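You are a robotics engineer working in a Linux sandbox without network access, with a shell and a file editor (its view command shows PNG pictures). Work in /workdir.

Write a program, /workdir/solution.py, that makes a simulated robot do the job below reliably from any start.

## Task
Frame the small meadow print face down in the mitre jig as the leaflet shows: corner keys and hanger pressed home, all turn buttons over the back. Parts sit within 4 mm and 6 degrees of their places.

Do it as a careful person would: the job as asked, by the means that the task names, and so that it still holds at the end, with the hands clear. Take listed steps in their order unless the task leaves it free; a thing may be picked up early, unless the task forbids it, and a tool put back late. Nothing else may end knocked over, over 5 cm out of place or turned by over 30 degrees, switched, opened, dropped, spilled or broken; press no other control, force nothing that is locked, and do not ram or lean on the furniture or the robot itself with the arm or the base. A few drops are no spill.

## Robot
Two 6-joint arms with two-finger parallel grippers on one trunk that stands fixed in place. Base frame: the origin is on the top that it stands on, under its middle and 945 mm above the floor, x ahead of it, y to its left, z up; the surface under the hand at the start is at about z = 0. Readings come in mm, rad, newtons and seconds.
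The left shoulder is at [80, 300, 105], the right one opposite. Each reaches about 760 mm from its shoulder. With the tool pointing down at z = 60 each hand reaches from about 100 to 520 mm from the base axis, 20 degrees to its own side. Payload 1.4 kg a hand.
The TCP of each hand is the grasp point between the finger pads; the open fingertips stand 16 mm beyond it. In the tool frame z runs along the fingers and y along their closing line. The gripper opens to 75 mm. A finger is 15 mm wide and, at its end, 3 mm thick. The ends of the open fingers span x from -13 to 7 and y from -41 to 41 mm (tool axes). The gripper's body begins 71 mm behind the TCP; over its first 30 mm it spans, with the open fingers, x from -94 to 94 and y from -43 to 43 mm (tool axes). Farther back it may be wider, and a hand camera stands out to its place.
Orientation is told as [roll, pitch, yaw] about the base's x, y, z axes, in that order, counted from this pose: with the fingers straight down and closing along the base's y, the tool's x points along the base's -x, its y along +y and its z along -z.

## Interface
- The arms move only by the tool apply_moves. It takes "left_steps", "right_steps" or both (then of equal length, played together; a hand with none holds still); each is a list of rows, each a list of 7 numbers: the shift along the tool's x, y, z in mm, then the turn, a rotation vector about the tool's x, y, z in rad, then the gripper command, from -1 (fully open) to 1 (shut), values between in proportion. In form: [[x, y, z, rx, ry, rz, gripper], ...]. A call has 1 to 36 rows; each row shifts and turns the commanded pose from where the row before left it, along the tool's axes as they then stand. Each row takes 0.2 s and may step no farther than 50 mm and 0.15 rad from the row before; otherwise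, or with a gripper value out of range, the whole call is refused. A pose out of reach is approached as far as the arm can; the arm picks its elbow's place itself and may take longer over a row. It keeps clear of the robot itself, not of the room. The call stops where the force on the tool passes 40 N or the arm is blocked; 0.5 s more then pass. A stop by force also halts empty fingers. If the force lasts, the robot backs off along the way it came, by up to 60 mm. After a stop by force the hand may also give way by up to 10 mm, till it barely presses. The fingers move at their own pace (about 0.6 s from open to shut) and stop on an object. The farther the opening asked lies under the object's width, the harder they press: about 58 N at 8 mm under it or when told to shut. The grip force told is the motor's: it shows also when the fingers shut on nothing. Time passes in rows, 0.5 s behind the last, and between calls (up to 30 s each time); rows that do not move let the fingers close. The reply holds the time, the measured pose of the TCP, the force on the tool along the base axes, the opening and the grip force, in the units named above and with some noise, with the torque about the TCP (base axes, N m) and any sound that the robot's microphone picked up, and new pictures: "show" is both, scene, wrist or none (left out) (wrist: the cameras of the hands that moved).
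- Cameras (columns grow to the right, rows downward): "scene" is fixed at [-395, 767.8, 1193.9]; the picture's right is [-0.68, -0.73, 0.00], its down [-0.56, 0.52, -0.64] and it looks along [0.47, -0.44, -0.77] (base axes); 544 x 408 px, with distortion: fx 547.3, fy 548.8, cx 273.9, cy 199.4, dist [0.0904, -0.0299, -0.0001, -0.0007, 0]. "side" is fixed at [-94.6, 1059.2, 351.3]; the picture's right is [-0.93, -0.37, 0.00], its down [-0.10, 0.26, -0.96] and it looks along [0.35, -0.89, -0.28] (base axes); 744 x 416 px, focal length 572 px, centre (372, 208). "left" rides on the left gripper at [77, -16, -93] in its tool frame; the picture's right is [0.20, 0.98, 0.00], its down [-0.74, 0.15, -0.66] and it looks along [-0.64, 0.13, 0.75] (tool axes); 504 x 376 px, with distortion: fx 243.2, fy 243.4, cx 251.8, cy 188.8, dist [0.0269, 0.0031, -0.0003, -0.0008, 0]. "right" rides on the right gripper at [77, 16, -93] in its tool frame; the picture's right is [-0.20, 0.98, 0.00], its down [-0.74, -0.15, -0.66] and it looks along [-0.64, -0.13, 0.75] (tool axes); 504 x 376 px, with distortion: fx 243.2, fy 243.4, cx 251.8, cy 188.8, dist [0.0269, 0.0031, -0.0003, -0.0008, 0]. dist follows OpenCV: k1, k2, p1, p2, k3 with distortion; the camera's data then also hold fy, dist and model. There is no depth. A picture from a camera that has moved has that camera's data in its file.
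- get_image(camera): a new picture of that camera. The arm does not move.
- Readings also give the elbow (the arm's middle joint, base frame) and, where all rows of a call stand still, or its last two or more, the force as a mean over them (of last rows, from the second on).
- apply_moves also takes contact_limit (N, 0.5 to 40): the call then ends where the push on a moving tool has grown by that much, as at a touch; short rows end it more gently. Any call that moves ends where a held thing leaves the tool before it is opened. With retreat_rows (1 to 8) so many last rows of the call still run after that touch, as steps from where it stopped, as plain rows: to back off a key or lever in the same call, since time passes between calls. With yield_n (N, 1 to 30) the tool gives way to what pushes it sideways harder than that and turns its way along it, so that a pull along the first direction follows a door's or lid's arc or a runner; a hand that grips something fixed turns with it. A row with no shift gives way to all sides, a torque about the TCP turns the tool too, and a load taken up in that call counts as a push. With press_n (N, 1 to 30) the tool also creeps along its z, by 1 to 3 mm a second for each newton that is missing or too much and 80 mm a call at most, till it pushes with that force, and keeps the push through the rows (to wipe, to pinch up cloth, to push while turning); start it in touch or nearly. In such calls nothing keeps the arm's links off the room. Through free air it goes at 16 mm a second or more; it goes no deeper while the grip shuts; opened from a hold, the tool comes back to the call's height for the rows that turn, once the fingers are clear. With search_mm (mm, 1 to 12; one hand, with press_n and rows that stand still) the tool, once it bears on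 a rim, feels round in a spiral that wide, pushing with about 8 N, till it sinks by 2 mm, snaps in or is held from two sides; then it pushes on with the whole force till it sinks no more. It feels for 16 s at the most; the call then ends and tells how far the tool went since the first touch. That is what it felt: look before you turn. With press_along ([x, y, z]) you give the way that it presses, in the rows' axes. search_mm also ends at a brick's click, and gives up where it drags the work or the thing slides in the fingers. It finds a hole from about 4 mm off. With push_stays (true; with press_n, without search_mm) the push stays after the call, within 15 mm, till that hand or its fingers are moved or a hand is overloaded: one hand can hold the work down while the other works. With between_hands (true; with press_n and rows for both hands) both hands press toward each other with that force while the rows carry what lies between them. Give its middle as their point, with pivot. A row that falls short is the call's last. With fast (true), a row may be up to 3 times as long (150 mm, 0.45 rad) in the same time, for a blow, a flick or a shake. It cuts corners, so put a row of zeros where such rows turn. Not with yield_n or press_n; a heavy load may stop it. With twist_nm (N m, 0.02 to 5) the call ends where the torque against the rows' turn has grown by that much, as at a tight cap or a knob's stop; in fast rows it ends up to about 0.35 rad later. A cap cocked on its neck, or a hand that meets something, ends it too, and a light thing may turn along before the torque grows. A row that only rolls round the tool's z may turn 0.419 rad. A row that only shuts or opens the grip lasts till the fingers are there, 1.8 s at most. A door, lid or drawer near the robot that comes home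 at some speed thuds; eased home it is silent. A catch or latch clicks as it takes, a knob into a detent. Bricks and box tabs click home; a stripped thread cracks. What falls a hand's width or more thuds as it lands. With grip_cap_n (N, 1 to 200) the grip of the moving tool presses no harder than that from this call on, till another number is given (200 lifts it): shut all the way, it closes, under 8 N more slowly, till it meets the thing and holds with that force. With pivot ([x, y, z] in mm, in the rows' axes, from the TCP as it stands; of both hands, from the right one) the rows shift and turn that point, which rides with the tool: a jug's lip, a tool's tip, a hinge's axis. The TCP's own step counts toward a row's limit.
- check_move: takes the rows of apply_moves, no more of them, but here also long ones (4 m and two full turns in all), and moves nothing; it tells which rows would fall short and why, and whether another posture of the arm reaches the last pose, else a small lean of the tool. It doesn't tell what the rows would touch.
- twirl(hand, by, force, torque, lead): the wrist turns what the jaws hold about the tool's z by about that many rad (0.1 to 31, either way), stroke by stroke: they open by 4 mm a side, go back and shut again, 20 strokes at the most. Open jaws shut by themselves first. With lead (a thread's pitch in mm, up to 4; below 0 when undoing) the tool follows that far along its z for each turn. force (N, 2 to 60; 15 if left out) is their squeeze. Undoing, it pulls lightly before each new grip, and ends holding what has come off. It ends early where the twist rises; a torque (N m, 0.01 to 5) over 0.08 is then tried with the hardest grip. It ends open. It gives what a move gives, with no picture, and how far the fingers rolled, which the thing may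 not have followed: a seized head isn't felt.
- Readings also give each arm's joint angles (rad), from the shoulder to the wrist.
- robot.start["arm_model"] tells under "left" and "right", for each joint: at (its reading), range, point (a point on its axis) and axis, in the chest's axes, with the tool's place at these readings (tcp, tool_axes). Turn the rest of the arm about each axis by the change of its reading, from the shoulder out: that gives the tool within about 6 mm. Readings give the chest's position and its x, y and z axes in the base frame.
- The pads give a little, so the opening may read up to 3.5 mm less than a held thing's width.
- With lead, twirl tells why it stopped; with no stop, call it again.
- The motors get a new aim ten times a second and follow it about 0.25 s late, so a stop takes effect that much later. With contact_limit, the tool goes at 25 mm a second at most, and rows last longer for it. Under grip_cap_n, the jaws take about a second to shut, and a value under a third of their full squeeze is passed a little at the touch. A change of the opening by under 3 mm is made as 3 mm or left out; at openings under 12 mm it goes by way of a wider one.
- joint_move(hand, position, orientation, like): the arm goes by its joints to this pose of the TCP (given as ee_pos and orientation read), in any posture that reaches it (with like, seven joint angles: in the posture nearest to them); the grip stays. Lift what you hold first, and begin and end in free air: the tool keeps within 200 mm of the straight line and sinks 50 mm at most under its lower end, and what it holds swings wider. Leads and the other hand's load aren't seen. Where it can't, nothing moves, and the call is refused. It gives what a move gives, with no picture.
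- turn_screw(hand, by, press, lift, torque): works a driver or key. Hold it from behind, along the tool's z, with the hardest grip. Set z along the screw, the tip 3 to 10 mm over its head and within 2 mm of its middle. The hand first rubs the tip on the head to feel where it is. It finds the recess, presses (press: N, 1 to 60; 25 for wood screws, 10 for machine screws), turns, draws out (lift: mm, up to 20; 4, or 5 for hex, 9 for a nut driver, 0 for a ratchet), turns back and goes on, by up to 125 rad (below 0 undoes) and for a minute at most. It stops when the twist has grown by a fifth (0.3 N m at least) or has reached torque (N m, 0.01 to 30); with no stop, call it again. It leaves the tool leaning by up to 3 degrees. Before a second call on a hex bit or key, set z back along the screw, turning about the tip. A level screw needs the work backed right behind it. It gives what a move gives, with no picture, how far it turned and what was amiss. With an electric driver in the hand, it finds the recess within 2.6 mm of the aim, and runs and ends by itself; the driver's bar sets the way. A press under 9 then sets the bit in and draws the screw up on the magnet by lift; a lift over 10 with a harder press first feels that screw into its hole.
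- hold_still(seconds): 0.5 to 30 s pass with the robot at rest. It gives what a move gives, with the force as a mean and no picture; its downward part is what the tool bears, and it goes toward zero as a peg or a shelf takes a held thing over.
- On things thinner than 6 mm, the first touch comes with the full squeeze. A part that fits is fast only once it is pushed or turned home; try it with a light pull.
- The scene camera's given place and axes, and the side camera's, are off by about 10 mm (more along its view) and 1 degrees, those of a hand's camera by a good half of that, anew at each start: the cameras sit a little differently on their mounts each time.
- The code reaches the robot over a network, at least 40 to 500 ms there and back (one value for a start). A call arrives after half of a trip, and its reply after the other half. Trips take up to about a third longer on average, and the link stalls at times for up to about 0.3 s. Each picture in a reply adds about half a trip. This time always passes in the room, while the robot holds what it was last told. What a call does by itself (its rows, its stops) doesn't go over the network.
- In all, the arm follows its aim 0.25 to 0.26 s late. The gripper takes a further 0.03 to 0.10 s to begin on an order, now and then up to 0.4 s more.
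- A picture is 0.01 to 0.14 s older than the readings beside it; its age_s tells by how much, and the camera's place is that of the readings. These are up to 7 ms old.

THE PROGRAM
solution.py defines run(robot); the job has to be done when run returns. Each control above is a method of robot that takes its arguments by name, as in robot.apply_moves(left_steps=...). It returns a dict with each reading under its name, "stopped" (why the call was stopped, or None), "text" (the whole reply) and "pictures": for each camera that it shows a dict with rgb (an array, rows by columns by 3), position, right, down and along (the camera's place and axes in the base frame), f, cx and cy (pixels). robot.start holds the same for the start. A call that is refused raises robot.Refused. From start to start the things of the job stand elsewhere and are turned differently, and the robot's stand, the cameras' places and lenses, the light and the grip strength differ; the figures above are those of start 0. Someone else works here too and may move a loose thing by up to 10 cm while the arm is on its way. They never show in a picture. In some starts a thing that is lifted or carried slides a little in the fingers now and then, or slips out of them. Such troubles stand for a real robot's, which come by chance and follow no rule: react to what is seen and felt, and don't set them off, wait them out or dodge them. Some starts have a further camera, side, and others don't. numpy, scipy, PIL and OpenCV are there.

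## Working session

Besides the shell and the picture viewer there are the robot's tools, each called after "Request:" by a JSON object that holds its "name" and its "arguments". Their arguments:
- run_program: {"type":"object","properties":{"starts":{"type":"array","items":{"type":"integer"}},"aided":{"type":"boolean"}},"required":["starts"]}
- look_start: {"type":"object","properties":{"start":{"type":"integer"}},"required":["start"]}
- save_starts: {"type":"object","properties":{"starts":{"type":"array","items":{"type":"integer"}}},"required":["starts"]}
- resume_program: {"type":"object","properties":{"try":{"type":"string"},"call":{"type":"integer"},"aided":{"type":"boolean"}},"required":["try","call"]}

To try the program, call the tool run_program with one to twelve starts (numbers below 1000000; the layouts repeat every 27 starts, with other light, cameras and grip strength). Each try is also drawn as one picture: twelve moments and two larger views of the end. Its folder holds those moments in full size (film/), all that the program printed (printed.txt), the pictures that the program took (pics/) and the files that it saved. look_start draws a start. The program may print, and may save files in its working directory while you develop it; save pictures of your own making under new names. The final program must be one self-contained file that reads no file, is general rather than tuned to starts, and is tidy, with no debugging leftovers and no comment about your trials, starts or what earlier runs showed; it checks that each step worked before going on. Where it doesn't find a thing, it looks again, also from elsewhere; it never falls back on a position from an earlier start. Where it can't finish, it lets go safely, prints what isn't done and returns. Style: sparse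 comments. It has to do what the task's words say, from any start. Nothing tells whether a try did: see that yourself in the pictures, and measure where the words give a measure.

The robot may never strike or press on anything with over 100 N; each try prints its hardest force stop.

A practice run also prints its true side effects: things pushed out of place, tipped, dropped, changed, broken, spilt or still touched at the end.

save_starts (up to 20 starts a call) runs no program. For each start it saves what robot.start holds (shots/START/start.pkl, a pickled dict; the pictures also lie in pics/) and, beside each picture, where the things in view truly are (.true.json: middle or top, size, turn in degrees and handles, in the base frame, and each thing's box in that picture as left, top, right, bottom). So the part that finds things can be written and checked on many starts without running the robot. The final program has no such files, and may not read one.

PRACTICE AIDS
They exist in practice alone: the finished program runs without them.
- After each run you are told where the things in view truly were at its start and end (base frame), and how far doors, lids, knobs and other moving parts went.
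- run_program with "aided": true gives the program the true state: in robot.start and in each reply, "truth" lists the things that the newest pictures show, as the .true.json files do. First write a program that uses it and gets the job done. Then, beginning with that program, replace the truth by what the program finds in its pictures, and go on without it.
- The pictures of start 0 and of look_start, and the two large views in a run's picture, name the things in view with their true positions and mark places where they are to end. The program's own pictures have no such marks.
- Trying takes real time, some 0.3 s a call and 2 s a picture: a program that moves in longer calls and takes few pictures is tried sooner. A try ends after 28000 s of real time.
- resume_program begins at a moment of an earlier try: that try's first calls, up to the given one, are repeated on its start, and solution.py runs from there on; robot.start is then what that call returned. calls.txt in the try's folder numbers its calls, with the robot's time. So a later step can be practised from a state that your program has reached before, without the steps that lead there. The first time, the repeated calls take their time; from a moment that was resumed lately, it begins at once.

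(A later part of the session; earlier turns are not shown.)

Request:
{"name": "run_program", "arguments": {"starts": [108,113,117,118,119,120,121,122,123,124], "aided": true}}

```text
start 108: the program ran to its end; ended at 1804 s after 981 calls; force stops 0; side effects: none; picture: runs/048_start108/film.png
truly, at the start (base frame, mm): long walnut moulding middle [353.0, 373.0, 11.0], turned -3.0 degrees; short walnut moulding middle [117.0, 434.0, 11.0], turned -170.0 degrees; long walnut moulding middle [257.0, 590.0, 11.0], turned 18.0 degrees; short walnut moulding middle [236.0, 303.0, 11.0], turned -171.0 degrees; acrylic glazing middle [468.0, -185.0, 70.0], turned -4.0 degrees; window mount middle [462.0, -256.0, 70.0], turned -4.0 degrees; small meadow print middle [470.0, -149.0, 70.0], turned -4.0 degrees; foam filler sheet middle [465.0, -222.0, 70.0], turned -4.0 degrees; hardboard back middle [459.0, -296.0, 70.0], turned -4.0 degrees; dovetail key middle [119.0, 3.0, 8.0], turned 127.0 degrees; dovetail key middle [128.0, -182.0, 8.0], turned 106.0 degrees; dovetail key middle [328.0, -236.0, 8.0], turned -19.0 degrees; dovetail key middle [249.0, -56.0, 8.0], turned -85.0 degrees; press-on hanger middle [384.0, -360.0, 5.0], turned -82.0 degrees; second turn button middle [403.0, 373.0, 26.0], turned to 0.0 degrees (shut 0.0, open 110.0); first turn button middle [324.0, 377.0, 26.0], turned to 0.0 degrees (shut 0.0, open 110.0)
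truly, at the end (base frame, mm): long walnut moulding middle [374.0, 115.0, 23.0], turned 90.0 degrees; short walnut moulding middle [301.0, 215.0, 23.0], turned 180.0 degrees; long walnut moulding middle [226.0, 115.0, 23.0], turned -90.0 degrees; short walnut moulding middle [300.0, 15.0, 23.0], turned 0.0 degrees; acrylic glazing middle [299.0, 114.0, 21.0], turned -90.0 degrees; window mount middle [300.0, 114.0, 23.0], turned -90.0 degrees; small meadow print middle [300.0, 113.0, 25.0], turned -90.0 degrees; foam filler sheet middle [299.0, 113.0, 28.0], turned -90.0 degrees; hardboard back middle [299.0, 114.0, 35.0], turned -91.0 degrees; dovetail key middle [226.0, 215.0, 28.0], turned 89.0 degrees; dovetail key middle [374.0, 15.0, 28.0], turned 89.0 degrees; dovetail key middle [225.0, 15.0, 28.0], turned -180.0 degrees; dovetail key middle [375.0, 215.0, 28.0], turned 0.0 degrees; press-on hanger middle [331.0, 114.0, 38.0], turned -90.0 degrees; third turn button middle [300.0, 202.0, 38.0], turned to 89.7 degrees (shut 0.0, open 110.0); fourth turn button middle [238.0, 154.0, 38.0], turned to 89.4 degrees (shut 0.0, open 110.0)
truly, parts that move: second turn button turns from 0 (shut) to 110 (open) degrees: 0 at the start, 0 to 89.6 on the way, 89.6 at the end; first turn button turns from 0 (shut) to 110 (open) degrees: 0 at the start, 0 to 89.4 on the way, 89.4 at the end; third turn button turns from 0 (shut) to 110 (open) degrees: 0 at the start, 0 to 89.7 on the way, 89.7 at the end; sixth turn button turns from 0 (shut) to 110 (open) degrees: 0 at the start, 0 to 89.8 on the way, 89.8 at the end; fourth turn button turns from 0 (shut) to 110 (open) degrees: 0 at the start, 0 to 89.4 on the way, 89.4 at the end; fifth turn button turns from 0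 (shut) to 110 (open) degrees: 0 at the start, 0 to 89.6 on the way, 89.6 at the end
DONE

start 113: the program ran to its end; ended at 1575 s after 940 calls; force stops 0; side effects: none; picture: runs/048_start113/film.png
truly, at the start (base frame, mm): long walnut moulding middle [408.0, 188.0, 11.0], turned -6.0 degrees; short walnut moulding middle [117.0, 103.0, 11.0], turned 174.0 degrees; long walnut moulding middle [394.0, 398.0, 11.0], turned 19.0 degrees; short walnut moulding middle [323.0, 276.0, 11.0], turned -178.0 degrees; acrylic glazing middle [450.0, -386.0, 70.0], turned -4.0 degrees; window mount middle [445.0, -458.0, 70.0], turned -4.0 degrees; small meadow print middle [453.0, -350.0, 70.0], turned -4.0 degrees; foam filler sheet middle [448.0, -423.0, 70.0], turned -4.0 degrees; hardboard back middle [442.0, -497.0, 70.0], turned -4.0 degrees; dovetail key middle [151.0, -534.0, 8.0], turned -5.0 degrees; dovetail key middle [371.0, -556.0, 8.0], turned 15.0 degrees; dovetail key middle [345.0, -274.0, 8.0], turned -63.0 degrees; dovetail key middle [174.0, -475.0, 8.0], turned -60.0 degrees; press-on hanger middle [279.0, -469.0, 5.0], turned 3.0 degrees; sixth turn button middle [313.0, 274.0, 26.0], turned to 0.0 degrees (shut 0.0, open 110.0); fourth turn button middle [366.0, 390.0, 26.0], turned to 0.0 degrees (shut 0.0, open 110.0)
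truly, at the end (base frame, mm): long walnut moulding middle [226.0, -85.0, 23.0], turned -90.0 degrees; short walnut moulding middle [299.0, -184.0, 23.0], turned 0.0 degrees; long walnut moulding middle [374.0, -85.0, 23.0], turned 90.0 degrees; short walnut moulding middle [299.0, 15.0, 23.0], turned 180.0 degrees; acrylic glazing middle [300.0, -86.0, 21.0], turned -90.0 degrees; window mount middle [298.0, -86.0, 23.0], turned -90.0 degrees; small meadow print middle [300.0, -85.0, 25.0], turned -90.0 degrees; foam filler sheet middle [299.0, -84.0, 28.0], turned -90.0 degrees; hardboard back middle [300.0, -85.0, 35.0], turned -90.0 degrees; dovetail key middle [374.0, -185.0, 28.0], turned 90.0 degrees; dovetail key middle [225.0, -185.0, 28.0], turned 0.0 degrees; dovetail key middle [225.0, 15.0, 28.0], turned 90.0 degrees; dovetail key middle [374.0, 15.0, 28.0], turned 1.0 degrees; press-on hanger middle [332.0, -85.0, 38.0], turned -89.0 degrees; wave print middle [293.0, 585.0, 21.0], turned -90.0 degrees; bow print middle [293.0, 675.0, 21.0], turned -90.0 degrees
truly, parts that move: sixth turn button turns from 0 (shut) to 110 (open) degrees: 0 at the start, 0 to 89.4 on the way, 89.4 at the end; fourth turn button turns from 0 (shut) to 110 (open) degrees: 0 at the start, 0 to 89.8 on the way, 89.8 at the end; third turn button turns from 0 (shut) to 110 (open) degrees: 0 at the start, 0 to 90 on the way, 90 at the end; first turn button turns from 0 (shut) to 110 (open) degrees: 0 at the start, 0 to 90 on the way, 90 at the end; fifth turn button turns from 0 (shut) to 110 (open) degrees: 0 at the start, 0 to 90.2 on the way, 90.2 at the end; second turn button turns from 0 (shut) to 110 (open) degrees: 0 at the start, 0 to 90 on the way, 90 at the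 end
DONE

start 117: the program ran to its end; ended at 1632 s after 926 calls; force stops 0; side effects: none; picture: runs/048_start117/film.png
truly, at the start (base frame, mm): long walnut moulding middle [207.0, 97.0, 11.0], turned 31.0 degrees; short walnut moulding middle [402.0, 296.0, 11.0], turned -4.0 degrees; long walnut moulding middle [255.0, 370.0, 11.0], turned 3.0 degrees; short walnut moulding middle [341.0, 237.0, 11.0], turned 4.0 degrees; acrylic glazing middle [464.0, -381.0, 70.0], turned -6.0 degrees; window mount middle [457.0, -453.0, 70.0], turned -6.0 degrees; small meadow print middle [468.0, -345.0, 70.0], turned -6.0 degrees; foam filler sheet middle [460.0, -418.0, 70.0], turned -6.0 degrees; hardboard back middle [453.0, -492.0, 70.0], turned -6.0 degrees; dovetail key middle [297.0, -327.0, 8.0], turned 172.0 degrees; dovetail key middle [174.0, -485.0, 8.0], turned -26.0 degrees; dovetail key middle [465.0, -578.0, 8.0], turned -8.0 degrees; dovetail key middle [405.0, -568.0, 8.0], turned -24.0 degrees; press-on hanger middle [326.0, -463.0, 5.0], turned 49.0 degrees; third turn button middle [413.0, 297.0, 26.0], turned to 0.0 degrees (shut 0.0, open 110.0); sixth turn button middle [351.0, 239.0, 26.0], turned to 0.0 degrees (shut 0.0, open 110.0)
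truly, at the end (base frame, mm): long walnut moulding middle [374.0, -85.0, 23.0], turned 90.0 degrees; short walnut moulding middle [301.0, 15.0, 23.0], turned 180.0 degrees; long walnut moulding middle [226.0, -85.0, 23.0], turned -90.0 degrees; short walnut moulding middle [300.0, -185.0, 23.0], turned 0.0 degrees; acrylic glazing middle [301.0, -85.0, 21.0], turned -90.0 degrees; window mount middle [301.0, -85.0, 23.0], turned -90.0 degrees; small meadow print middle [301.0, -85.0, 25.0], turned -90.0 degrees; foam filler sheet middle [300.0, -86.0, 28.0], turned -90.0 degrees; hardboard back middle [301.0, -85.0, 35.0], turned -90.0 degrees; dovetail key middle [374.0, -185.0, 28.0], turned 90.0 degrees; dovetail key middle [375.0, 15.0, 28.0], turned -1.0 degrees; dovetail key middle [225.0, -185.0, 28.0], turned -180.0 degrees; dovetail key middle [225.0, 15.0, 28.0], turned 90.0 degrees; press-on hanger middle [332.0, -85.0, 38.0], turned -89.0 degrees; wave print middle [293.0, 585.0, 21.0], turned -90.0 degrees; bow print middle [293.0, 675.0, 21.0], turned -90.0 degrees
truly, parts that move: third turn button turns from 0 (shut) to 110 (open) degrees: 0 at the start, 0 to 89.3 on the way, 89.3 at the end; sixth turn button turns from 0 (shut) to 110 (open) degrees: 0 at the start, 0 to 89.2 on the way, 89.2 at the end; fourth turn button turns from 0 (shut) to 110 (open) degrees: 0 at the start, 0 to 89.8 on the way, 89.8 at the end; fifth turn button turns from 0 (shut) to 110 (open) degrees: 0 at the start, 0 to 89.7 on the way, 89.7 at the end; second turn button turns from 0 (shut) to 110 (open) degrees: 0 at the start, 0 to 90 on the way, 89.9 at the end; first turn button turns from 0 (shut) to 110 (open) degrees: 0 at the start, 0 to 89.4 on the way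, 89.4 at the end
DONE

start 118: the program ran to its end; ended at 1522 s after 460 calls; force stops 0; side effects: none; picture: runs/048_start118/film.png
truly, at the start (base frame, mm): long walnut moulding middle [299.0, 358.0, 11.0], turned 2.0 degrees; short walnut moulding middle [367.0, 502.0, 11.0], turned 1.0 degrees; long walnut moulding middle [466.0, 614.0, 11.0], turned -147.0 degrees; short walnut moulding middle [386.0, 427.0, 11.0], turned 1.0 degrees; acrylic glazing middle [468.0, -203.0, 70.0], turned 1.0 degrees; window mount middle [469.0, -273.0, 70.0], turned 1.0 degrees; small meadow print middle [468.0, -167.0, 70.0], turned 1.0 degrees; foam filler sheet middle [468.0, -240.0, 70.0], turned 1.0 degrees; hardboard back middle [469.0, -314.0, 70.0], turned 1.0 degrees; dovetail key middle [132.0, 68.0, 8.0], turned -35.0 degrees; dovetail key middle [381.0, -386.0, 8.0], turned -65.0 degrees; dovetail key middle [226.0, -284.0, 8.0], turned -92.0 degrees; dovetail key middle [240.0, -87.0, 8.0], turned 96.0 degrees; press-on hanger middle [363.0, -74.0, 5.0], turned 38.0 degrees; second turn button middle [348.0, 362.0, 26.0], turned to 0.0 degrees (shut 0.0, open 110.0); slotted sheet holder middle [468.0, -240.0, 13.0], turned -89.0 degrees
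truly, at the end (base frame, mm): long walnut moulding middle [374.0, 114.0, 23.0], turned 90.0 degrees; short walnut moulding middle [367.0, 502.0, 11.0], turned 1.0 degrees; long walnut moulding middle [328.0, 146.0, 35.0], turned 79.0 degrees; short walnut moulding middle [299.0, 15.0, 23.0], turned 0.0 degrees; acrylic glazing middle [468.0, -203.0, 70.0], turned 1.0 degrees; window mount middle [469.0, -273.0, 70.0], turned 1.0 degrees; small meadow print middle [468.0, -167.0, 70.0], turned 1.0 degrees; foam filler sheet middle [468.0, -240.0, 70.0], turned 1.0 degrees; hardboard back middle [469.0, -314.0, 70.0], turned 1.0 degrees; dovetail key middle [132.0, 68.0, 8.0], turned -35.0 degrees; dovetail key middle [381.0, -386.0, 8.0], turned -65.0 degrees; dovetail key middle [226.0, -284.0, 8.0], turned -92.0 degrees; dovetail key middle [240.0, -87.0, 8.0], turned 96.0 degrees; press-on hanger middle [363.0, -74.0, 5.0], turned 38.0 degrees; third turn button middle [377.0, 504.0, 26.0], turned to 0.0 degrees (shut 0.0, open 110.0); fifth turn button middle [352.0, 192.0, 39.0], turned to 5.6 degrees (shut 0.0, open 110.0)
truly, parts that move: second turn button turns from 0 (shut) to 110 (open) degrees: 0 at the start, 0 to 0 on the way, -0 at the end; first turn button turns from 0 (shut) to 110 (open) degrees: 0 at the start, 0 to 0 on the way, 0 at the end; sixth turn button turns from 0 (shut) to 110 (open) degrees: 0 at the start, 0 to 0 on the way, 0 at the end; fifth turn button turns from 0 (shut) to 110 (open) degrees: 0 at the start, 0 to 5.7 on the way, 5.6 at the end; fourth turn button turns from 0 (shut) to 110 (open) degrees: 0 at the start, 0 to 0.5 on the way, 0.4 at the end; third turn button turns from 0 (shut) to 110 (open) degrees: 0 at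 the start, 0 to 0 on the way, 0 at the end
<run_path>.Failed: the right arm has no room at its goal

start 119: the program ran to its end; ended at 1584 s after 978 calls; force stops 0; side effects: none; picture: runs/048_start119/film.png
truly, at the start (base frame, mm): long walnut moulding middle [255.0, 360.0, 11.0], turned -3.0 degrees; short walnut moulding middle [411.0, 536.0, 11.0], turned 6.0 degrees; long walnut moulding middle [414.0, 598.0, 11.0], turned 2.0 degrees; short walnut moulding middle [418.0, 451.0, 11.0], turned -13.0 degrees; acrylic glazing middle [396.0, -180.0, 70.0], turned 5.0 degrees; window mount middle [402.0, -252.0, 70.0], turned 5.0 degrees; small meadow print middle [393.0, -144.0, 70.0], turned 5.0 degrees; foam filler sheet middle [399.0, -217.0, 70.0], turned 5.0 degrees; hardboard back middle [405.0, -291.0, 70.0], turned 5.0 degrees; dovetail key middle [80.0, -181.0, 8.0], turned -146.0 degrees; dovetail key middle [164.0, -377.0, 8.0], turned -93.0 degrees; dovetail key middle [464.0, -377.0, 8.0], turned 61.0 degrees; dovetail key middle [361.0, -381.0, 8.0], turned 39.0 degrees; press-on hanger middle [221.0, -110.0, 5.0], turned 41.0 degrees; second turn button middle [305.0, 359.0, 26.0], turned to 0.0 degrees (shut 0.0, open 110.0); sixth turn button middle [428.0, 451.0, 26.0], turned to 0.0 degrees (shut 0.0, open 110.0)
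truly, at the end (base frame, mm): long walnut moulding middle [374.0, 115.0, 23.0], turned 90.0 degrees; short walnut moulding middle [300.0, 214.0, 23.0], turned 180.0 degrees; long walnut moulding middle [226.0, 114.0, 23.0], turned -90.0 degrees; short walnut moulding middle [300.0, 15.0, 23.0], turned 0.0 degrees; acrylic glazing middle [300.0, 114.0, 21.0], turned -90.0 degrees; window mount middle [300.0, 114.0, 23.0], turned -90.0 degrees; small meadow print middle [301.0, 115.0, 25.0], turned -91.0 degrees; foam filler sheet middle [300.0, 114.0, 28.0], turned -90.0 degrees; hardboard back middle [300.0, 114.0, 35.0], turned -91.0 degrees; dovetail key middle [225.0, 15.0, 28.0], turned 1.0 degrees; dovetail key middle [375.0, 215.0, 28.0], turned 179.0 degrees; dovetail key middle [225.0, 214.0, 28.0], turned -89.0 degrees; dovetail key middle [374.0, 15.0, 28.0], turned -90.0 degrees; press-on hanger middle [332.0, 114.0, 38.0], turned -88.0 degrees; third turn button middle [300.0, 202.0, 38.0], turned to 89.8 degrees (shut 0.0, open 110.0); fourth turn button middle [238.0, 154.0, 38.0], turned to 89.5 degrees (shut 0.0, open 110.0)
truly, parts that move: second turn button turns from 0 (shut) to 110 (open) degrees: 0 at the start, 0 to 89.6 on the way, 89.6 at the end; sixth turn button turns from 0 (shut) to 110 (open) degrees: 0 at the start, 0 to 89.6 on the way, 88.2 at the end; first turn button turns from 0 (shut) to 110 (open) degrees: 0 at the start, 0 to 89.6 on the way, 89.6 at the end; third turn button turns from 0 (shut) to 110 (open) degrees: 0 at the start, 0 to 89.8 on the way, 89.8 at the end; fourth turn button turns from 0 (shut) to 110 (open) degrees: 0 at the start, 0 to 89.6 on the way, 89.5 at the end; fifth turn button turns from 0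 (shut) to 110 (open) degrees: 0 at the start, 0 to 89.9 on the way, 89.8 at the end
DONE

start 120: the program ran to its end; ended at 1683 s after 895 calls; force stops 0; side effects: none; picture: runs/048_start120/film.png
truly, at the start (base frame, mm): long walnut moulding middle [290.0, 338.0, 11.0], turned -28.0 degrees; short walnut moulding middle [306.0, 507.0, 11.0], turned -11.0 degrees; long walnut moulding middle [285.0, 640.0, 11.0], turned 22.0 degrees; short walnut moulding middle [353.0, 443.0, 11.0], turned 0.0 degrees; acrylic glazing middle [477.0, -178.0, 70.0], turned 6.0 degrees; window mount middle [484.0, -249.0, 70.0], turned 6.0 degrees; small meadow print middle [473.0, -142.0, 70.0], turned 6.0 degrees; foam filler sheet middle [480.0, -215.0, 70.0], turned 6.0 degrees; hardboard back middle [488.0, -288.0, 70.0], turned 6.0 degrees; dovetail key middle [189.0, -208.0, 8.0], turned -101.0 degrees; dovetail key middle [330.0, -305.0, 8.0], turned -51.0 degrees; dovetail key middle [406.0, -355.0, 8.0], turned -124.0 degrees; dovetail key middle [223.0, -384.0, 8.0], turned -88.0 degrees; press-on hanger middle [243.0, -39.0, 5.0], turned 1.0 degrees; second turn button middle [335.0, 316.0, 26.0], turned to 0.0 degrees (shut 0.0, open 110.0); first turn button middle [265.0, 353.0, 26.0], turned to 0.0 degrees (shut 0.0, open 110.0)
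truly, at the end (base frame, mm): long walnut moulding middle [374.0, 115.0, 23.0], turned 90.0 degrees; short walnut moulding middle [300.0, 214.0, 23.0], turned 180.0 degrees; long walnut moulding middle [226.0, 115.0, 23.0], turned -90.0 degrees; short walnut moulding middle [300.0, 15.0, 23.0], turned 0.0 degrees; acrylic glazing middle [300.0, 114.0, 21.0], turned -90.0 degrees; window mount middle [300.0, 114.0, 23.0], turned -90.0 degrees; small meadow print middle [299.0, 114.0, 25.0], turned -90.0 degrees; foam filler sheet middle [300.0, 114.0, 28.0], turned -90.0 degrees; hardboard back middle [301.0, 115.0, 35.0], turned -90.0 degrees; dovetail key middle [374.0, 215.0, 28.0], turned 2.0 degrees; dovetail key middle [225.0, 15.0, 28.0], turned 0.0 degrees; dovetail key middle [225.0, 215.0, 28.0], turned 91.0 degrees; dovetail key middle [374.0, 15.0, 28.0], turned 90.0 degrees; press-on hanger middle [332.0, 115.0, 38.0], turned -89.0 degrees; third turn button middle [300.0, 202.0, 38.0], turned to 89.8 degrees (shut 0.0, open 110.0); fourth turn button middle [238.0, 154.0, 38.0], turned to 89.3 degrees (shut 0.0, open 110.0)
truly, parts that move: second turn button turns from 0 (shut) to 110 (open) degrees: 0 at the start, 0 to 89.9 on the way, 89.9 at the end; first turn button turns from 0 (shut) to 110 (open) degrees: 0 at the start, 0 to 90 on the way, 90 at the end; sixth turn button turns from 0 (shut) to 110 (open) degrees: 0 at the start, 0 to 89.4 on the way, 89.4 at the end; third turn button turns from 0 (shut) to 110 (open) degrees: 0 at the start, 0 to 89.8 on the way, 89.8 at the end; fourth turn button turns from 0 (shut) to 110 (open) degrees: 0 at the start, 0 to 89.3 on the way, 89.3 at the end; fifth turn button turns from 0 (shut)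 to 110 (open) degrees: 0 at the start, 0 to 89.5 on the way, 89.5 at the end
DONE

start 121: the program ran to its end; ended at 1860 s after 950 calls; force stops 0; side effects: none; picture: runs/048_start121/film.png
truly, at the start (base frame, mm): long walnut moulding middle [254.0, 106.0, 11.0], turned 7.0 degrees; short walnut moulding middle [300.0, 301.0, 11.0], turned 8.0 degrees; long walnut moulding middle [311.0, 363.0, 11.0], turned 0.0 degrees; short walnut moulding middle [322.0, 185.0, 11.0], turned 7.0 degrees; acrylic glazing middle [427.0, -398.0, 70.0], turned -5.0 degrees; window mount middle [421.0, -469.0, 70.0], turned -5.0 degrees; small meadow print middle [431.0, -362.0, 70.0], turned -5.0 degrees; foam filler sheet middle [424.0, -435.0, 70.0], turned -5.0 degrees; hardboard back middle [417.0, -509.0, 70.0], turned -5.0 degrees; dovetail key middle [176.0, -436.0, 8.0], turned 22.0 degrees; dovetail key middle [237.0, -352.0, 8.0], turned 72.0 degrees; dovetail key middle [443.0, -283.0, 8.0], turned 72.0 degrees; dovetail key middle [459.0, -588.0, 8.0], turned -123.0 degrees; press-on hanger middle [356.0, -278.0, 5.0], turned 109.0 degrees; fifth turn button middle [361.0, 365.0, 26.0], turned to 0.0 degrees (shut 0.0, open 110.0); third turn button middle [310.0, 304.0, 26.0], turned to 0.0 degrees (shut 0.0, open 110.0)
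truly, at the end (base frame, mm): long walnut moulding middle [374.0, -85.0, 23.0], turned 90.0 degrees; short walnut moulding middle [301.0, 14.0, 23.0], turned 180.0 degrees; long walnut moulding middle [226.0, -85.0, 23.0], turned -90.0 degrees; short walnut moulding middle [300.0, -184.0, 23.0], turned 0.0 degrees; acrylic glazing middle [301.0, -86.0, 21.0], turned -90.0 degrees; window mount middle [301.0, -86.0, 23.0], turned -91.0 degrees; small meadow print middle [301.0, -85.0, 25.0], turned -90.0 degrees; foam filler sheet middle [299.0, -86.0, 28.0], turned -90.0 degrees; hardboard back middle [300.0, -85.0, 35.0], turned -90.0 degrees; dovetail key middle [375.0, -185.0, 28.0], turned 89.0 degrees; dovetail key middle [375.0, 15.0, 28.0], turned -178.0 degrees; dovetail key middle [226.0, -185.0, 28.0], turned 0.0 degrees; dovetail key middle [226.0, 15.0, 28.0], turned -91.0 degrees; press-on hanger middle [332.0, -86.0, 38.0], turned -90.0 degrees; wave print middle [293.0, 585.0, 21.0], turned -90.0 degrees; slotted sheet holder middle [424.0, -435.0, 13.0], turned -95.0 degrees
truly, parts that move: fifth turn button turns from 0 (shut) to 110 (open) degrees: 0 at the start, 0 to 90 on the way, 90 at the end; third turn button turns from 0 (shut) to 110 (open) degrees: 0 at the start, 0 to 89.9 on the way, 89.9 at the end; fourth turn button turns from 0 (shut) to 110 (open) degrees: 0 at the start, 0 to 89.4 on the way, 89.4 at the end; first turn button turns from 0 (shut) to 110 (open) degrees: 0 at the start, 0 to 89.6 on the way, 89.6 at the end; sixth turn button turns from 0 (shut) to 110 (open) degrees: 0 at the start, 0 to 89.4 on the way, 89.4 at the end; second turn button turns from 0 (shut) to 110 (open) degrees: 0 at the start, 0 to 89.9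 on the way, 89.9 at the end
DONE

start 122: the program ran to its end; ended at 1872 s after 1052 calls; force stops 0; side effects: none; picture: runs/048_start122/film.png
truly, at the start (base frame, mm): long walnut moulding middle [301.0, 338.0, 11.0], turned 16.0 degrees; short walnut moulding middle [331.0, 545.0, 11.0], turned -6.0 degrees; long walnut moulding middle [484.0, 632.0, 11.0], turned -12.0 degrees; short walnut moulding middle [454.0, 450.0, 11.0], turned -1.0 degrees; acrylic glazing middle [446.0, -178.0, 70.0], turned 2.0 degrees; window mount middle [448.0, -248.0, 70.0], turned 2.0 degrees; small meadow print middle [445.0, -142.0, 70.0], turned 2.0 degrees; foam filler sheet middle [447.0, -215.0, 70.0], turned 2.0 degrees; hardboard back middle [449.0, -289.0, 70.0], turned 2.0 degrees; dovetail key middle [187.0, -70.0, 8.0], turned 149.0 degrees; dovetail key middle [177.0, -209.0, 8.0], turned 80.0 degrees; dovetail key middle [489.0, -352.0, 8.0], turned 55.0 degrees; dovetail key middle [250.0, -262.0, 8.0], turned -7.0 degrees; press-on hanger middle [348.0, -63.0, 5.0], turned 49.0 degrees; second turn button middle [348.0, 354.0, 26.0], turned to 0.0 degrees (shut 0.0, open 110.0); slotted sheet holder middle [447.0, -215.0, 13.0], turned -88.0 degrees
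truly, at the end (base frame, mm): long walnut moulding middle [374.0, 115.0, 23.0], turned 90.0 degrees; short walnut moulding middle [300.0, 15.0, 23.0], turned 0.0 degrees; long walnut moulding middle [226.0, 114.0, 23.0], turned -90.0 degrees; short walnut moulding middle [301.0, 214.0, 23.0], turned 180.0 degrees; acrylic glazing middle [300.0, 114.0, 21.0], turned -90.0 degrees; window mount middle [301.0, 115.0, 23.0], turned -91.0 degrees; small meadow print middle [301.0, 114.0, 25.0], turned -90.0 degrees; foam filler sheet middle [300.0, 114.0, 28.0], turned -90.0 degrees; hardboard back middle [300.0, 114.0, 35.0], turned -91.0 degrees; dovetail key middle [375.0, 215.0, 28.0], turned 1.0 degrees; dovetail key middle [226.0, 214.0, 28.0], turned 89.0 degrees; dovetail key middle [226.0, 15.0, 28.0], turned 2.0 degrees; dovetail key middle [375.0, 15.0, 28.0], turned 90.0 degrees; press-on hanger middle [332.0, 114.0, 38.0], turned -90.0 degrees; sixth turn button middle [301.0, 202.0, 38.0], turned to 89.7 degrees (shut 0.0, open 110.0); fourth turn button middle [238.0, 154.0, 38.0], turned to 89.5 degrees (shut 0.0, open 110.0)
truly, parts that move: second turn button turns from 0 (shut) to 110 (open) degrees: 0 at the start, 0 to 90 on the way, 90 at the end; first turn button turns from 0 (shut) to 110 (open) degrees: 0 at the start, 0 to 89.7 on the way, 89.7 at the end; third turn button turns from 0 (shut) to 110 (open) degrees: 0 at the start, 0 to 89.6 on the way, 89.6 at the end; fourth turn button turns from 0 (shut) to 110 (open) degrees: 0 at the start, 0 to 89.5 on the way, 89.5 at the end; fifth turn button turns from 0 (shut) to 110 (open) degrees: 0 at the start, 0 to 89.3 on the way, 89.3 at the end; sixth turn button turns from 0 (shut)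 to 110 (open) degrees: 0 at the start, 0 to 89.7 on the way, 89.7 at the end
DONE

start 123: the program ran to its end; ended at 1849 s after 875 calls; force stops 0; side effects: none; picture: runs/048_start123/film.png
truly, at the start (base frame, mm): long walnut moulding middle [268.0, 167.0, 11.0], turned 35.0 degrees; short walnut moulding middle [344.0, 288.0, 11.0], turned -3.0 degrees; long walnut moulding middle [420.0, 350.0, 11.0], turned -2.0 degrees; short walnut moulding middle [390.0, 440.0, 11.0], turned -4.0 degrees; acrylic glazing middle [474.0, -411.0, 70.0], turned 13.0 degrees; window mount middle [489.0, -482.0, 70.0], turned 13.0 degrees; small meadow print middle [466.0, -376.0, 70.0], turned 13.0 degrees; foam filler sheet middle [482.0, -448.0, 70.0], turned 13.0 degrees; hardboard back middle [498.0, -520.0, 70.0], turned 13.0 degrees; dovetail key middle [332.0, -413.0, 8.0], turned 103.0 degrees; dovetail key middle [229.0, -225.0, 8.0], turned 47.0 degrees; dovetail key middle [296.0, -342.0, 8.0], turned 31.0 degrees; dovetail key middle [306.0, -490.0, 8.0], turned 137.0 degrees; press-on hanger middle [306.0, -552.0, 5.0], turned -168.0 degrees; third turn button middle [355.0, 289.0, 26.0], turned to 0.0 degrees (shut 0.0, open 110.0); fourth turn button middle [391.0, 353.0, 26.0], turned to 0.0 degrees (shut 0.0, open 110.0)
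truly, at the end (base frame, mm): long walnut moulding middle [374.0, -85.0, 23.0], turned 90.0 degrees; short walnut moulding middle [300.0, -185.0, 23.0], turned 0.0 degrees; long walnut moulding middle [226.0, -85.0, 23.0], turned -90.0 degrees; short walnut moulding middle [300.0, 15.0, 23.0], turned -180.0 degrees; acrylic glazing middle [300.0, -85.0, 21.0], turned -91.0 degrees; window mount middle [300.0, -84.0, 23.0], turned -90.0 degrees; small meadow print middle [300.0, -86.0, 25.0], turned -90.0 degrees; foam filler sheet middle [300.0, -86.0, 28.0], turned -90.0 degrees; hardboard back middle [300.0, -84.0, 35.0], turned -90.0 degrees; dovetail key middle [225.0, -185.0, 28.0], turned 0.0 degrees; dovetail key middle [225.0, 15.0, 28.0], turned 91.0 degrees; dovetail key middle [375.0, 15.0, 28.0], turned 180.0 degrees; dovetail key middle [375.0, -185.0, 28.0], turned 91.0 degrees; press-on hanger middle [331.0, -84.0, 38.0], turned -89.0 degrees; wave print middle [293.0, 585.0, 21.0], turned -90.0 degrees; bow print middle [293.0, 675.0, 21.0], turned -90.0 degrees
truly, parts that move: third turn button turns from 0 (shut) to 110 (open) degrees: 0 at the start, 0 to 89.1 on the way, 89 at the end; fourth turn button turns from 0 (shut) to 110 (open) degrees: 0 at the start, 0 to 90.2 on the way, 90 at the end; sixth turn button turns from 0 (shut) to 110 (open) degrees: 0 at the start, 0 to 89.6 on the way, 89.6 at the end; first turn button turns from 0 (shut) to 110 (open) degrees: 0 at the start, 0 to 89.6 on the way, 89.6 at the end; second turn button turns from 0 (shut) to 110 (open) degrees: 0 at the start, 0 to 89.6 on the way, 89.6 at the end; fifth turn button turns from 0 (shut) to 110 (open) degrees: 0 at the start, 0 to 90.4 on the way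, 90.1 at the end
DONE

start 124: the program ran to its end; ended at 1370 s after 917 calls; force stops 0; side effects: none; picture: runs/048_start124/film.png
truly, at the start (base frame, mm): long walnut moulding middle [272.0, 419.0, 11.0], turned -7.0 degrees; short walnut moulding middle [398.0, 496.0, 11.0], turned -10.0 degrees; long walnut moulding middle [493.0, 618.0, 11.0], turned 32.0 degrees; short walnut moulding middle [310.0, 293.0, 11.0], turned -3.0 degrees; acrylic glazing middle [470.0, -217.0, 70.0], turned -2.0 degrees; window mount middle [468.0, -289.0, 70.0], turned -2.0 degrees; small meadow print middle [472.0, -181.0, 70.0], turned -2.0 degrees; foam filler sheet middle [469.0, -254.0, 70.0], turned -2.0 degrees; hardboard back middle [466.0, -328.0, 70.0], turned -2.0 degrees; dovetail key middle [226.0, -157.0, 8.0], turned -56.0 degrees; dovetail key middle [105.0, -70.0, 8.0], turned 158.0 degrees; dovetail key middle [165.0, -180.0, 8.0], turned -35.0 degrees; dovetail key middle [359.0, -88.0, 8.0], turned -21.0 degrees; press-on hanger middle [323.0, -253.0, 5.0], turned 83.0 degrees; sixth turn button middle [320.0, 294.0, 26.0], turned to 0.0 degrees (shut 0.0, open 110.0); second turn button middle [322.0, 415.0, 26.0], turned to 0.0 degrees (shut 0.0, open 110.0)
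truly, at the end (base frame, mm): long walnut moulding middle [374.0, 114.0, 23.0], turned 90.0 degrees; short walnut moulding middle [301.0, 214.0, 23.0], turned -180.0 degrees; long walnut moulding middle [226.0, 114.0, 23.0], turned -90.0 degrees; short walnut moulding middle [300.0, 15.0, 23.0], turned 0.0 degrees; acrylic glazing middle [301.0, 115.0, 21.0], turned -90.0 degrees; window mount middle [300.0, 114.0, 23.0], turned -90.0 degrees; small meadow print middle [299.0, 114.0, 25.0], turned -90.0 degrees; foam filler sheet middle [300.0, 113.0, 28.0], turned -90.0 degrees; hardboard back middle [300.0, 113.0, 35.0], turned -90.0 degrees; dovetail key middle [226.0, 15.0, 28.0], turned 0.0 degrees; dovetail key middle [375.0, 215.0, 28.0], turned 179.0 degrees; dovetail key middle [374.0, 14.0, 28.0], turned -91.0 degrees; dovetail key middle [226.0, 214.0, 28.0], turned 90.0 degrees; press-on hanger middle [331.0, 113.0, 38.0], turned -91.0 degrees; third turn button middle [301.0, 202.0, 38.0], turned to 89.9 degrees (shut 0.0, open 110.0); fourth turn button middle [239.0, 154.0, 38.0], turned to 89.8 degrees (shut 0.0, open 110.0)
truly, parts that move: sixth turn button turns from 0 (shut) to 110 (open) degrees: 0 at the start, 0 to 89.5 on the way, 89.5 at the end; second turn button turns from 0 (shut) to 110 (open) degrees: 0 at the start, 0 to 89.7 on the way, 89.7 at the end; first turn button turns from 0 (shut) to 110 (open) degrees: 0 at the start, 0 to 89.8 on the way, 89.8 at the end; third turn button turns from 0 (shut) to 110 (open) degrees: 0 at the start, 0 to 89.9 on the way, 89.9 at the end; fourth turn button turns from 0 (shut) to 110 (open) degrees: 0 at the start, 0 to 89.8 on the way, 89.8 at the end; fifth turn button turns from 0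 (shut) to 110 (open) degrees: 0 at the start, 0 to 89.7 on the way, 89.7 at the end
DONE
```

```bash
cd /workdir; grep -v "anchor\|offset" runs/048_start118/log.txt | cut -c1-190 | head -120
```

```text
[69 p19] leaflet 0.95 [141.6    0.25 -12.     0.     0.    -0.08]
[70 p19] CHECKPOINT calibrate t 137.4
[73 p20] rack 0.75 326 [ 469.13 -239.6    -1.14] 0.67
[76 p21] plan short [385.41 427.99   0.  ] 2.16 left 0 [300.3   15.77  12.  ] 0.18 True
[79 p22] refit 0.82 167 [ 0.47 -0.5  -0.03 -0.02  0.02 -0.25]
[86 p22] grip 23.1 [0.4  0.25 0.58 0.03 0.03 0.64]
[90 p23] hold 0.81 116 [-1.15 -0.13 -0.17  0.01 -0.03  0.07]
[113 p25] refit 0.83 300 [-0.32 -0.73  0.35 -0.46  0.13  0.01]
[113 p25] home
[113 p25] plan long [298.76 357.64   0.  ] 3.17 left 0 [373.99 115.49  12.  ] 90.18 True
[116 p26] refit 0.93 241 [-0.3   0.5  -0.34 -0.    0.05  0.12]
[122 p26] grip 23.1 [ 1.21 -0.48  0.44  0.14  0.54 -0.2 ]
[126 p27] hold 0.8 164 [-1.34 -0.02  0.01 -0.09  0.14 -0.19]
[145 p29] refit 0.87 391 [-0.65 -0.18  0.58 -0.51  0.68 -0.12]
[145 p29] home
[145 p29] plan long [462.96 615.09   0.  ] 15.05 left 16 [299.87 153.27  17.1 ] 75.18 False
[148 p30] refit 0.92 292 [-2.86  1.22  0.48 -0.16 -0.11 -0.2 ]
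[155 p30] grip 23.1 [-0.1   0.48  0.78 -0.24 -0.07 -0.09]
[160 p31] hold 0.88 156 [-0.23  0.12  0.74 -0.07 -0.23 -0.13]
[164 p31] plan long [299.98 153.2   17.1 ] 2.0 left 0 [225.99 115.04  12.  ] -89.82 True
[167 p32] refit 0.9 233 [ 1.98  0.91 -1.02 -0.08 -0.03 -0.18]
[175 p32] grip 23.3 [ 0.79  0.12 -0.01 -0.02  0.38  0.57]
[176 p32] ODD apply_moves {} {'stopped': 'stopped in row 6 (left hand): the held thing left the tool; the commanded pose is now the measured one', 'stopped in row 6 (left hand)': 'the held t
[176 p32] TROUBLE something slipped out of the left hand
[187 p35] refit 0.75 120 [-0.74  0.33  0.68 -0.19  0.04  0.01]
[191 p35] ridge [-0.3   0.18  2.17  0.2  -0.21 -0.09] [ 2.8 -2.1  0.8]
[192 p35] rolled [ 31.41 -10.71  -2.29   0.45  -0.3   -0.22] [ 4.3 -1.1  1.4]
[203 p38] refit 0.28 56 [-12.37   2.69   3.67  -0.12  -0.17   5.97]
[210 p40] refit 0.9 170 [-1.24  0.03  0.34  0.08  0.45  1.15]
[212 p40] ridge [-0.51 -0.    1.35  0.02 -0.3  -0.13] [ 3.6 -2.3  2. ]
[213 p40] rolled [ 30.48 -10.24   7.56   0.    -0.34  -0.01] [ 3.6 -1.2 -0.2]
[232 p45] refit 0.78 115 [ 0.01 -0.28  0.61 -0.01  0.03  0.15]
[237 p45] ridge [-1.66 -0.11 -6.38 -0.02 -0.51  0.07] [ 4.3 -2.6 10.2]
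[238 p45] rolled [11.07 -8.54 -7.46 -0.6  -6.   -0.07] [ 5.  -1.9  7.2]
[246 p47] refit 0.92 171 [-0.44 -0.69  0.13  0.12  0.38  0.8 ]
[249 p47] ridge [-0.67 -0.67  0.97  0.01 -0.29  0.15] [ 3.9 -2.7  3.3]
[250 p47] rolled [ 31.99 -10.72   6.03  -0.05  -0.57  -0.01] [ 4.5 -2.6  1.4]
[258 p49] refit 0.4 39 [-6.84 -5.33  1.6   0.09 -0.39  7.64]
[265 p51] refit 0.73 101 [ 2.29 -5.1  -1.08 -0.03  0.01  0.8 ]
[267 p51] ridge [ 1.26  0.2   5.62 -0.1   0.05  0.02] [2.2 0.  1.2]
[268 p51] rolled [ 30.58 -15.11  -1.73   0.23   0.12  -0.2 ] [ 2.8 -1.3  0.6]
[273 p52] refit 0.38 98 [-0.01  0.55 -0.08  0.01 -0.02  1.33]
[284 p54] refit 0.92 176 [ 0.68 -2.14 -0.25 -0.12  0.02  1.23]
[288 p54] ridge [-0.95  0.35  0.69 -0.07 -0.27  0.09] [-0.7 -0.2  3.5]
[289 p54] rolled [ 30.99 -10.83  -3.81   0.17  -1.    -0.09] [ 3.9 -1.4  0. ]
[301 p57] refit 0.91 174 [-0.27  0.23  0.02 -0.09  0.29  0.68]
[304 p57] ridge [-1.3  -0.51  0.88  0.02 -0.21  0.04] [ 0.5 -1.7  3.2]
[305 p57] rolled [32.75 -9.31  5.8  -0.04 -0.46  0.1 ] [ 3.7 -1.3  1.5]
[345 p69] refit 0.32 61 [6.59 0.37 0.12 0.03 0.15 0.05]
[373 p77] refit 0.92 177 [-0.65  0.17 -0.2   0.14  0.15  0.46]
[376 p77] ridge [-0.37 -0.24  0.82  0.01 -0.22 -0.03] [ 1.9 -1.7  3.2]
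[377 p77] rolled [32.18 -9.89  3.6   0.01 -0.75 -0.2 ] [ 3.4 -1.   1.1]
[458 p102] leaving
[458 p102] Traceback (most recent call last):
  File "solution.py", line 2268, in body
    getattr(job, name)(); job.done.append(name); checkpoint(job, name)
    ~~~~~~~~~~~~~~~~~~^^
  File "solution.py", line 1811, in lay_mouldings
    self.fit_all([(name, self.jig @ slot) for name, slot in SIDES.values()], self.lay_moulding, self.jig[:3, 3] + [0, 330, 0])
    ~~~~~~~~~~~~^^^^^^^^^^^^^^^^^^^^^^^^^^^^^^^^^^^^^^^^^^^^^^^^^^^^^^^^^^^^^^^^^^^^^^^^^^^^^^^^^^^^^^^^^^^^^^^^^^^^^^^^^^^^^^
  File "solution.py", line 1674, in fit_all
    self.roll_over(tipped)
    ~~~~~~~~~~~~~~^^^^^^^^
  File "solution.py", line 1604, in roll_over
    arm, tool = self.point_at(ridge(thing.T))
                ~~~~~~~~~~~~~^^^^^^^^^^^^^^^^
  File "solution.py", line 1594, in point_at
    arm.travel(shift(z=40) @ T)
    ~~~~~~~~~~^^^^^^^^^^^^^^^^^
  File "solution.py", line 906, in travel
    self.go(self.joints(T), skip)
    ~~~~~~~^^^^^^^^^^^^^^^^^^^^^^
  File "solution.py", line 917, in go
    for leg in self.route(q, skip):
               ~~~~~~~~~~^^^^^^^^^
  File "solution.py", line 854, in route
    raise Failed(f'the {self.name} arm has no room at its goal')
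<run_path>.Failed: the right arm has no room at its goal

[460 p102] Traceback (most recent call last):
  File "solution.py", line 2257, in dev_run
    try: body(job)
         ~~~~^^^^^
  File "solution.py", line 2268, in body
    getattr(job, name)(); job.done.append(name); checkpoint(job, name)
    ~~~~~~~~~~~~~~~~~~^^
  File "solution.py", line 1811, in lay_mouldings
    self.fit_all([(name, self.jig @ slot) for name, slot in SIDES.values()], self.lay_moulding, self.jig[:3, 3] + [0, 330, 0])
    ~~~~~~~~~~~~^^^^^^^^^^^^^^^^^^^^^^^^^^^^^^^^^^^^^^^^^^^^^^^^^^^^^^^^^^^^^^^^^^^^^^^^^^^^^^^^^^^^^^^^^^^^^^^^^^^^^^^^^^^^^^
  File "solution.py", line 1674, in fit_all
    self.roll_over(tipped)
    ~~~~~~~~~~~~~~^^^^^^^^
  File "solution.py", line 1604, in roll_over
    arm, tool = self.point_at(ridge(thing.T))
                ~~~~~~~~~~~~~^^^^^^^^^^^^^^^^
  File "solution.py", line 1594, in point_at
    arm.travel(shift(z=40) @ T)
    ~~~~~~~~~~^^^^^^^^^^^^^^^^^
  File "solution.py", line 906, in travel
    self.go(self.joints(T), skip)
    ~~~~~~~^^^^^^^^^^^^^^^^^^^^^^
  File "solution.py", line 917, in go
    for leg in self.route(q, skip):
               ~~~~~~~~~~^^^^^^^^^
  File "solution.py", line 854, in route
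    raise Failed(f'the {self.name} arm has no room at its goal')
<run_path>.Failed: the right arm has no room at its goal

[460 p102] END real 1596.17 cpu 639.35
```

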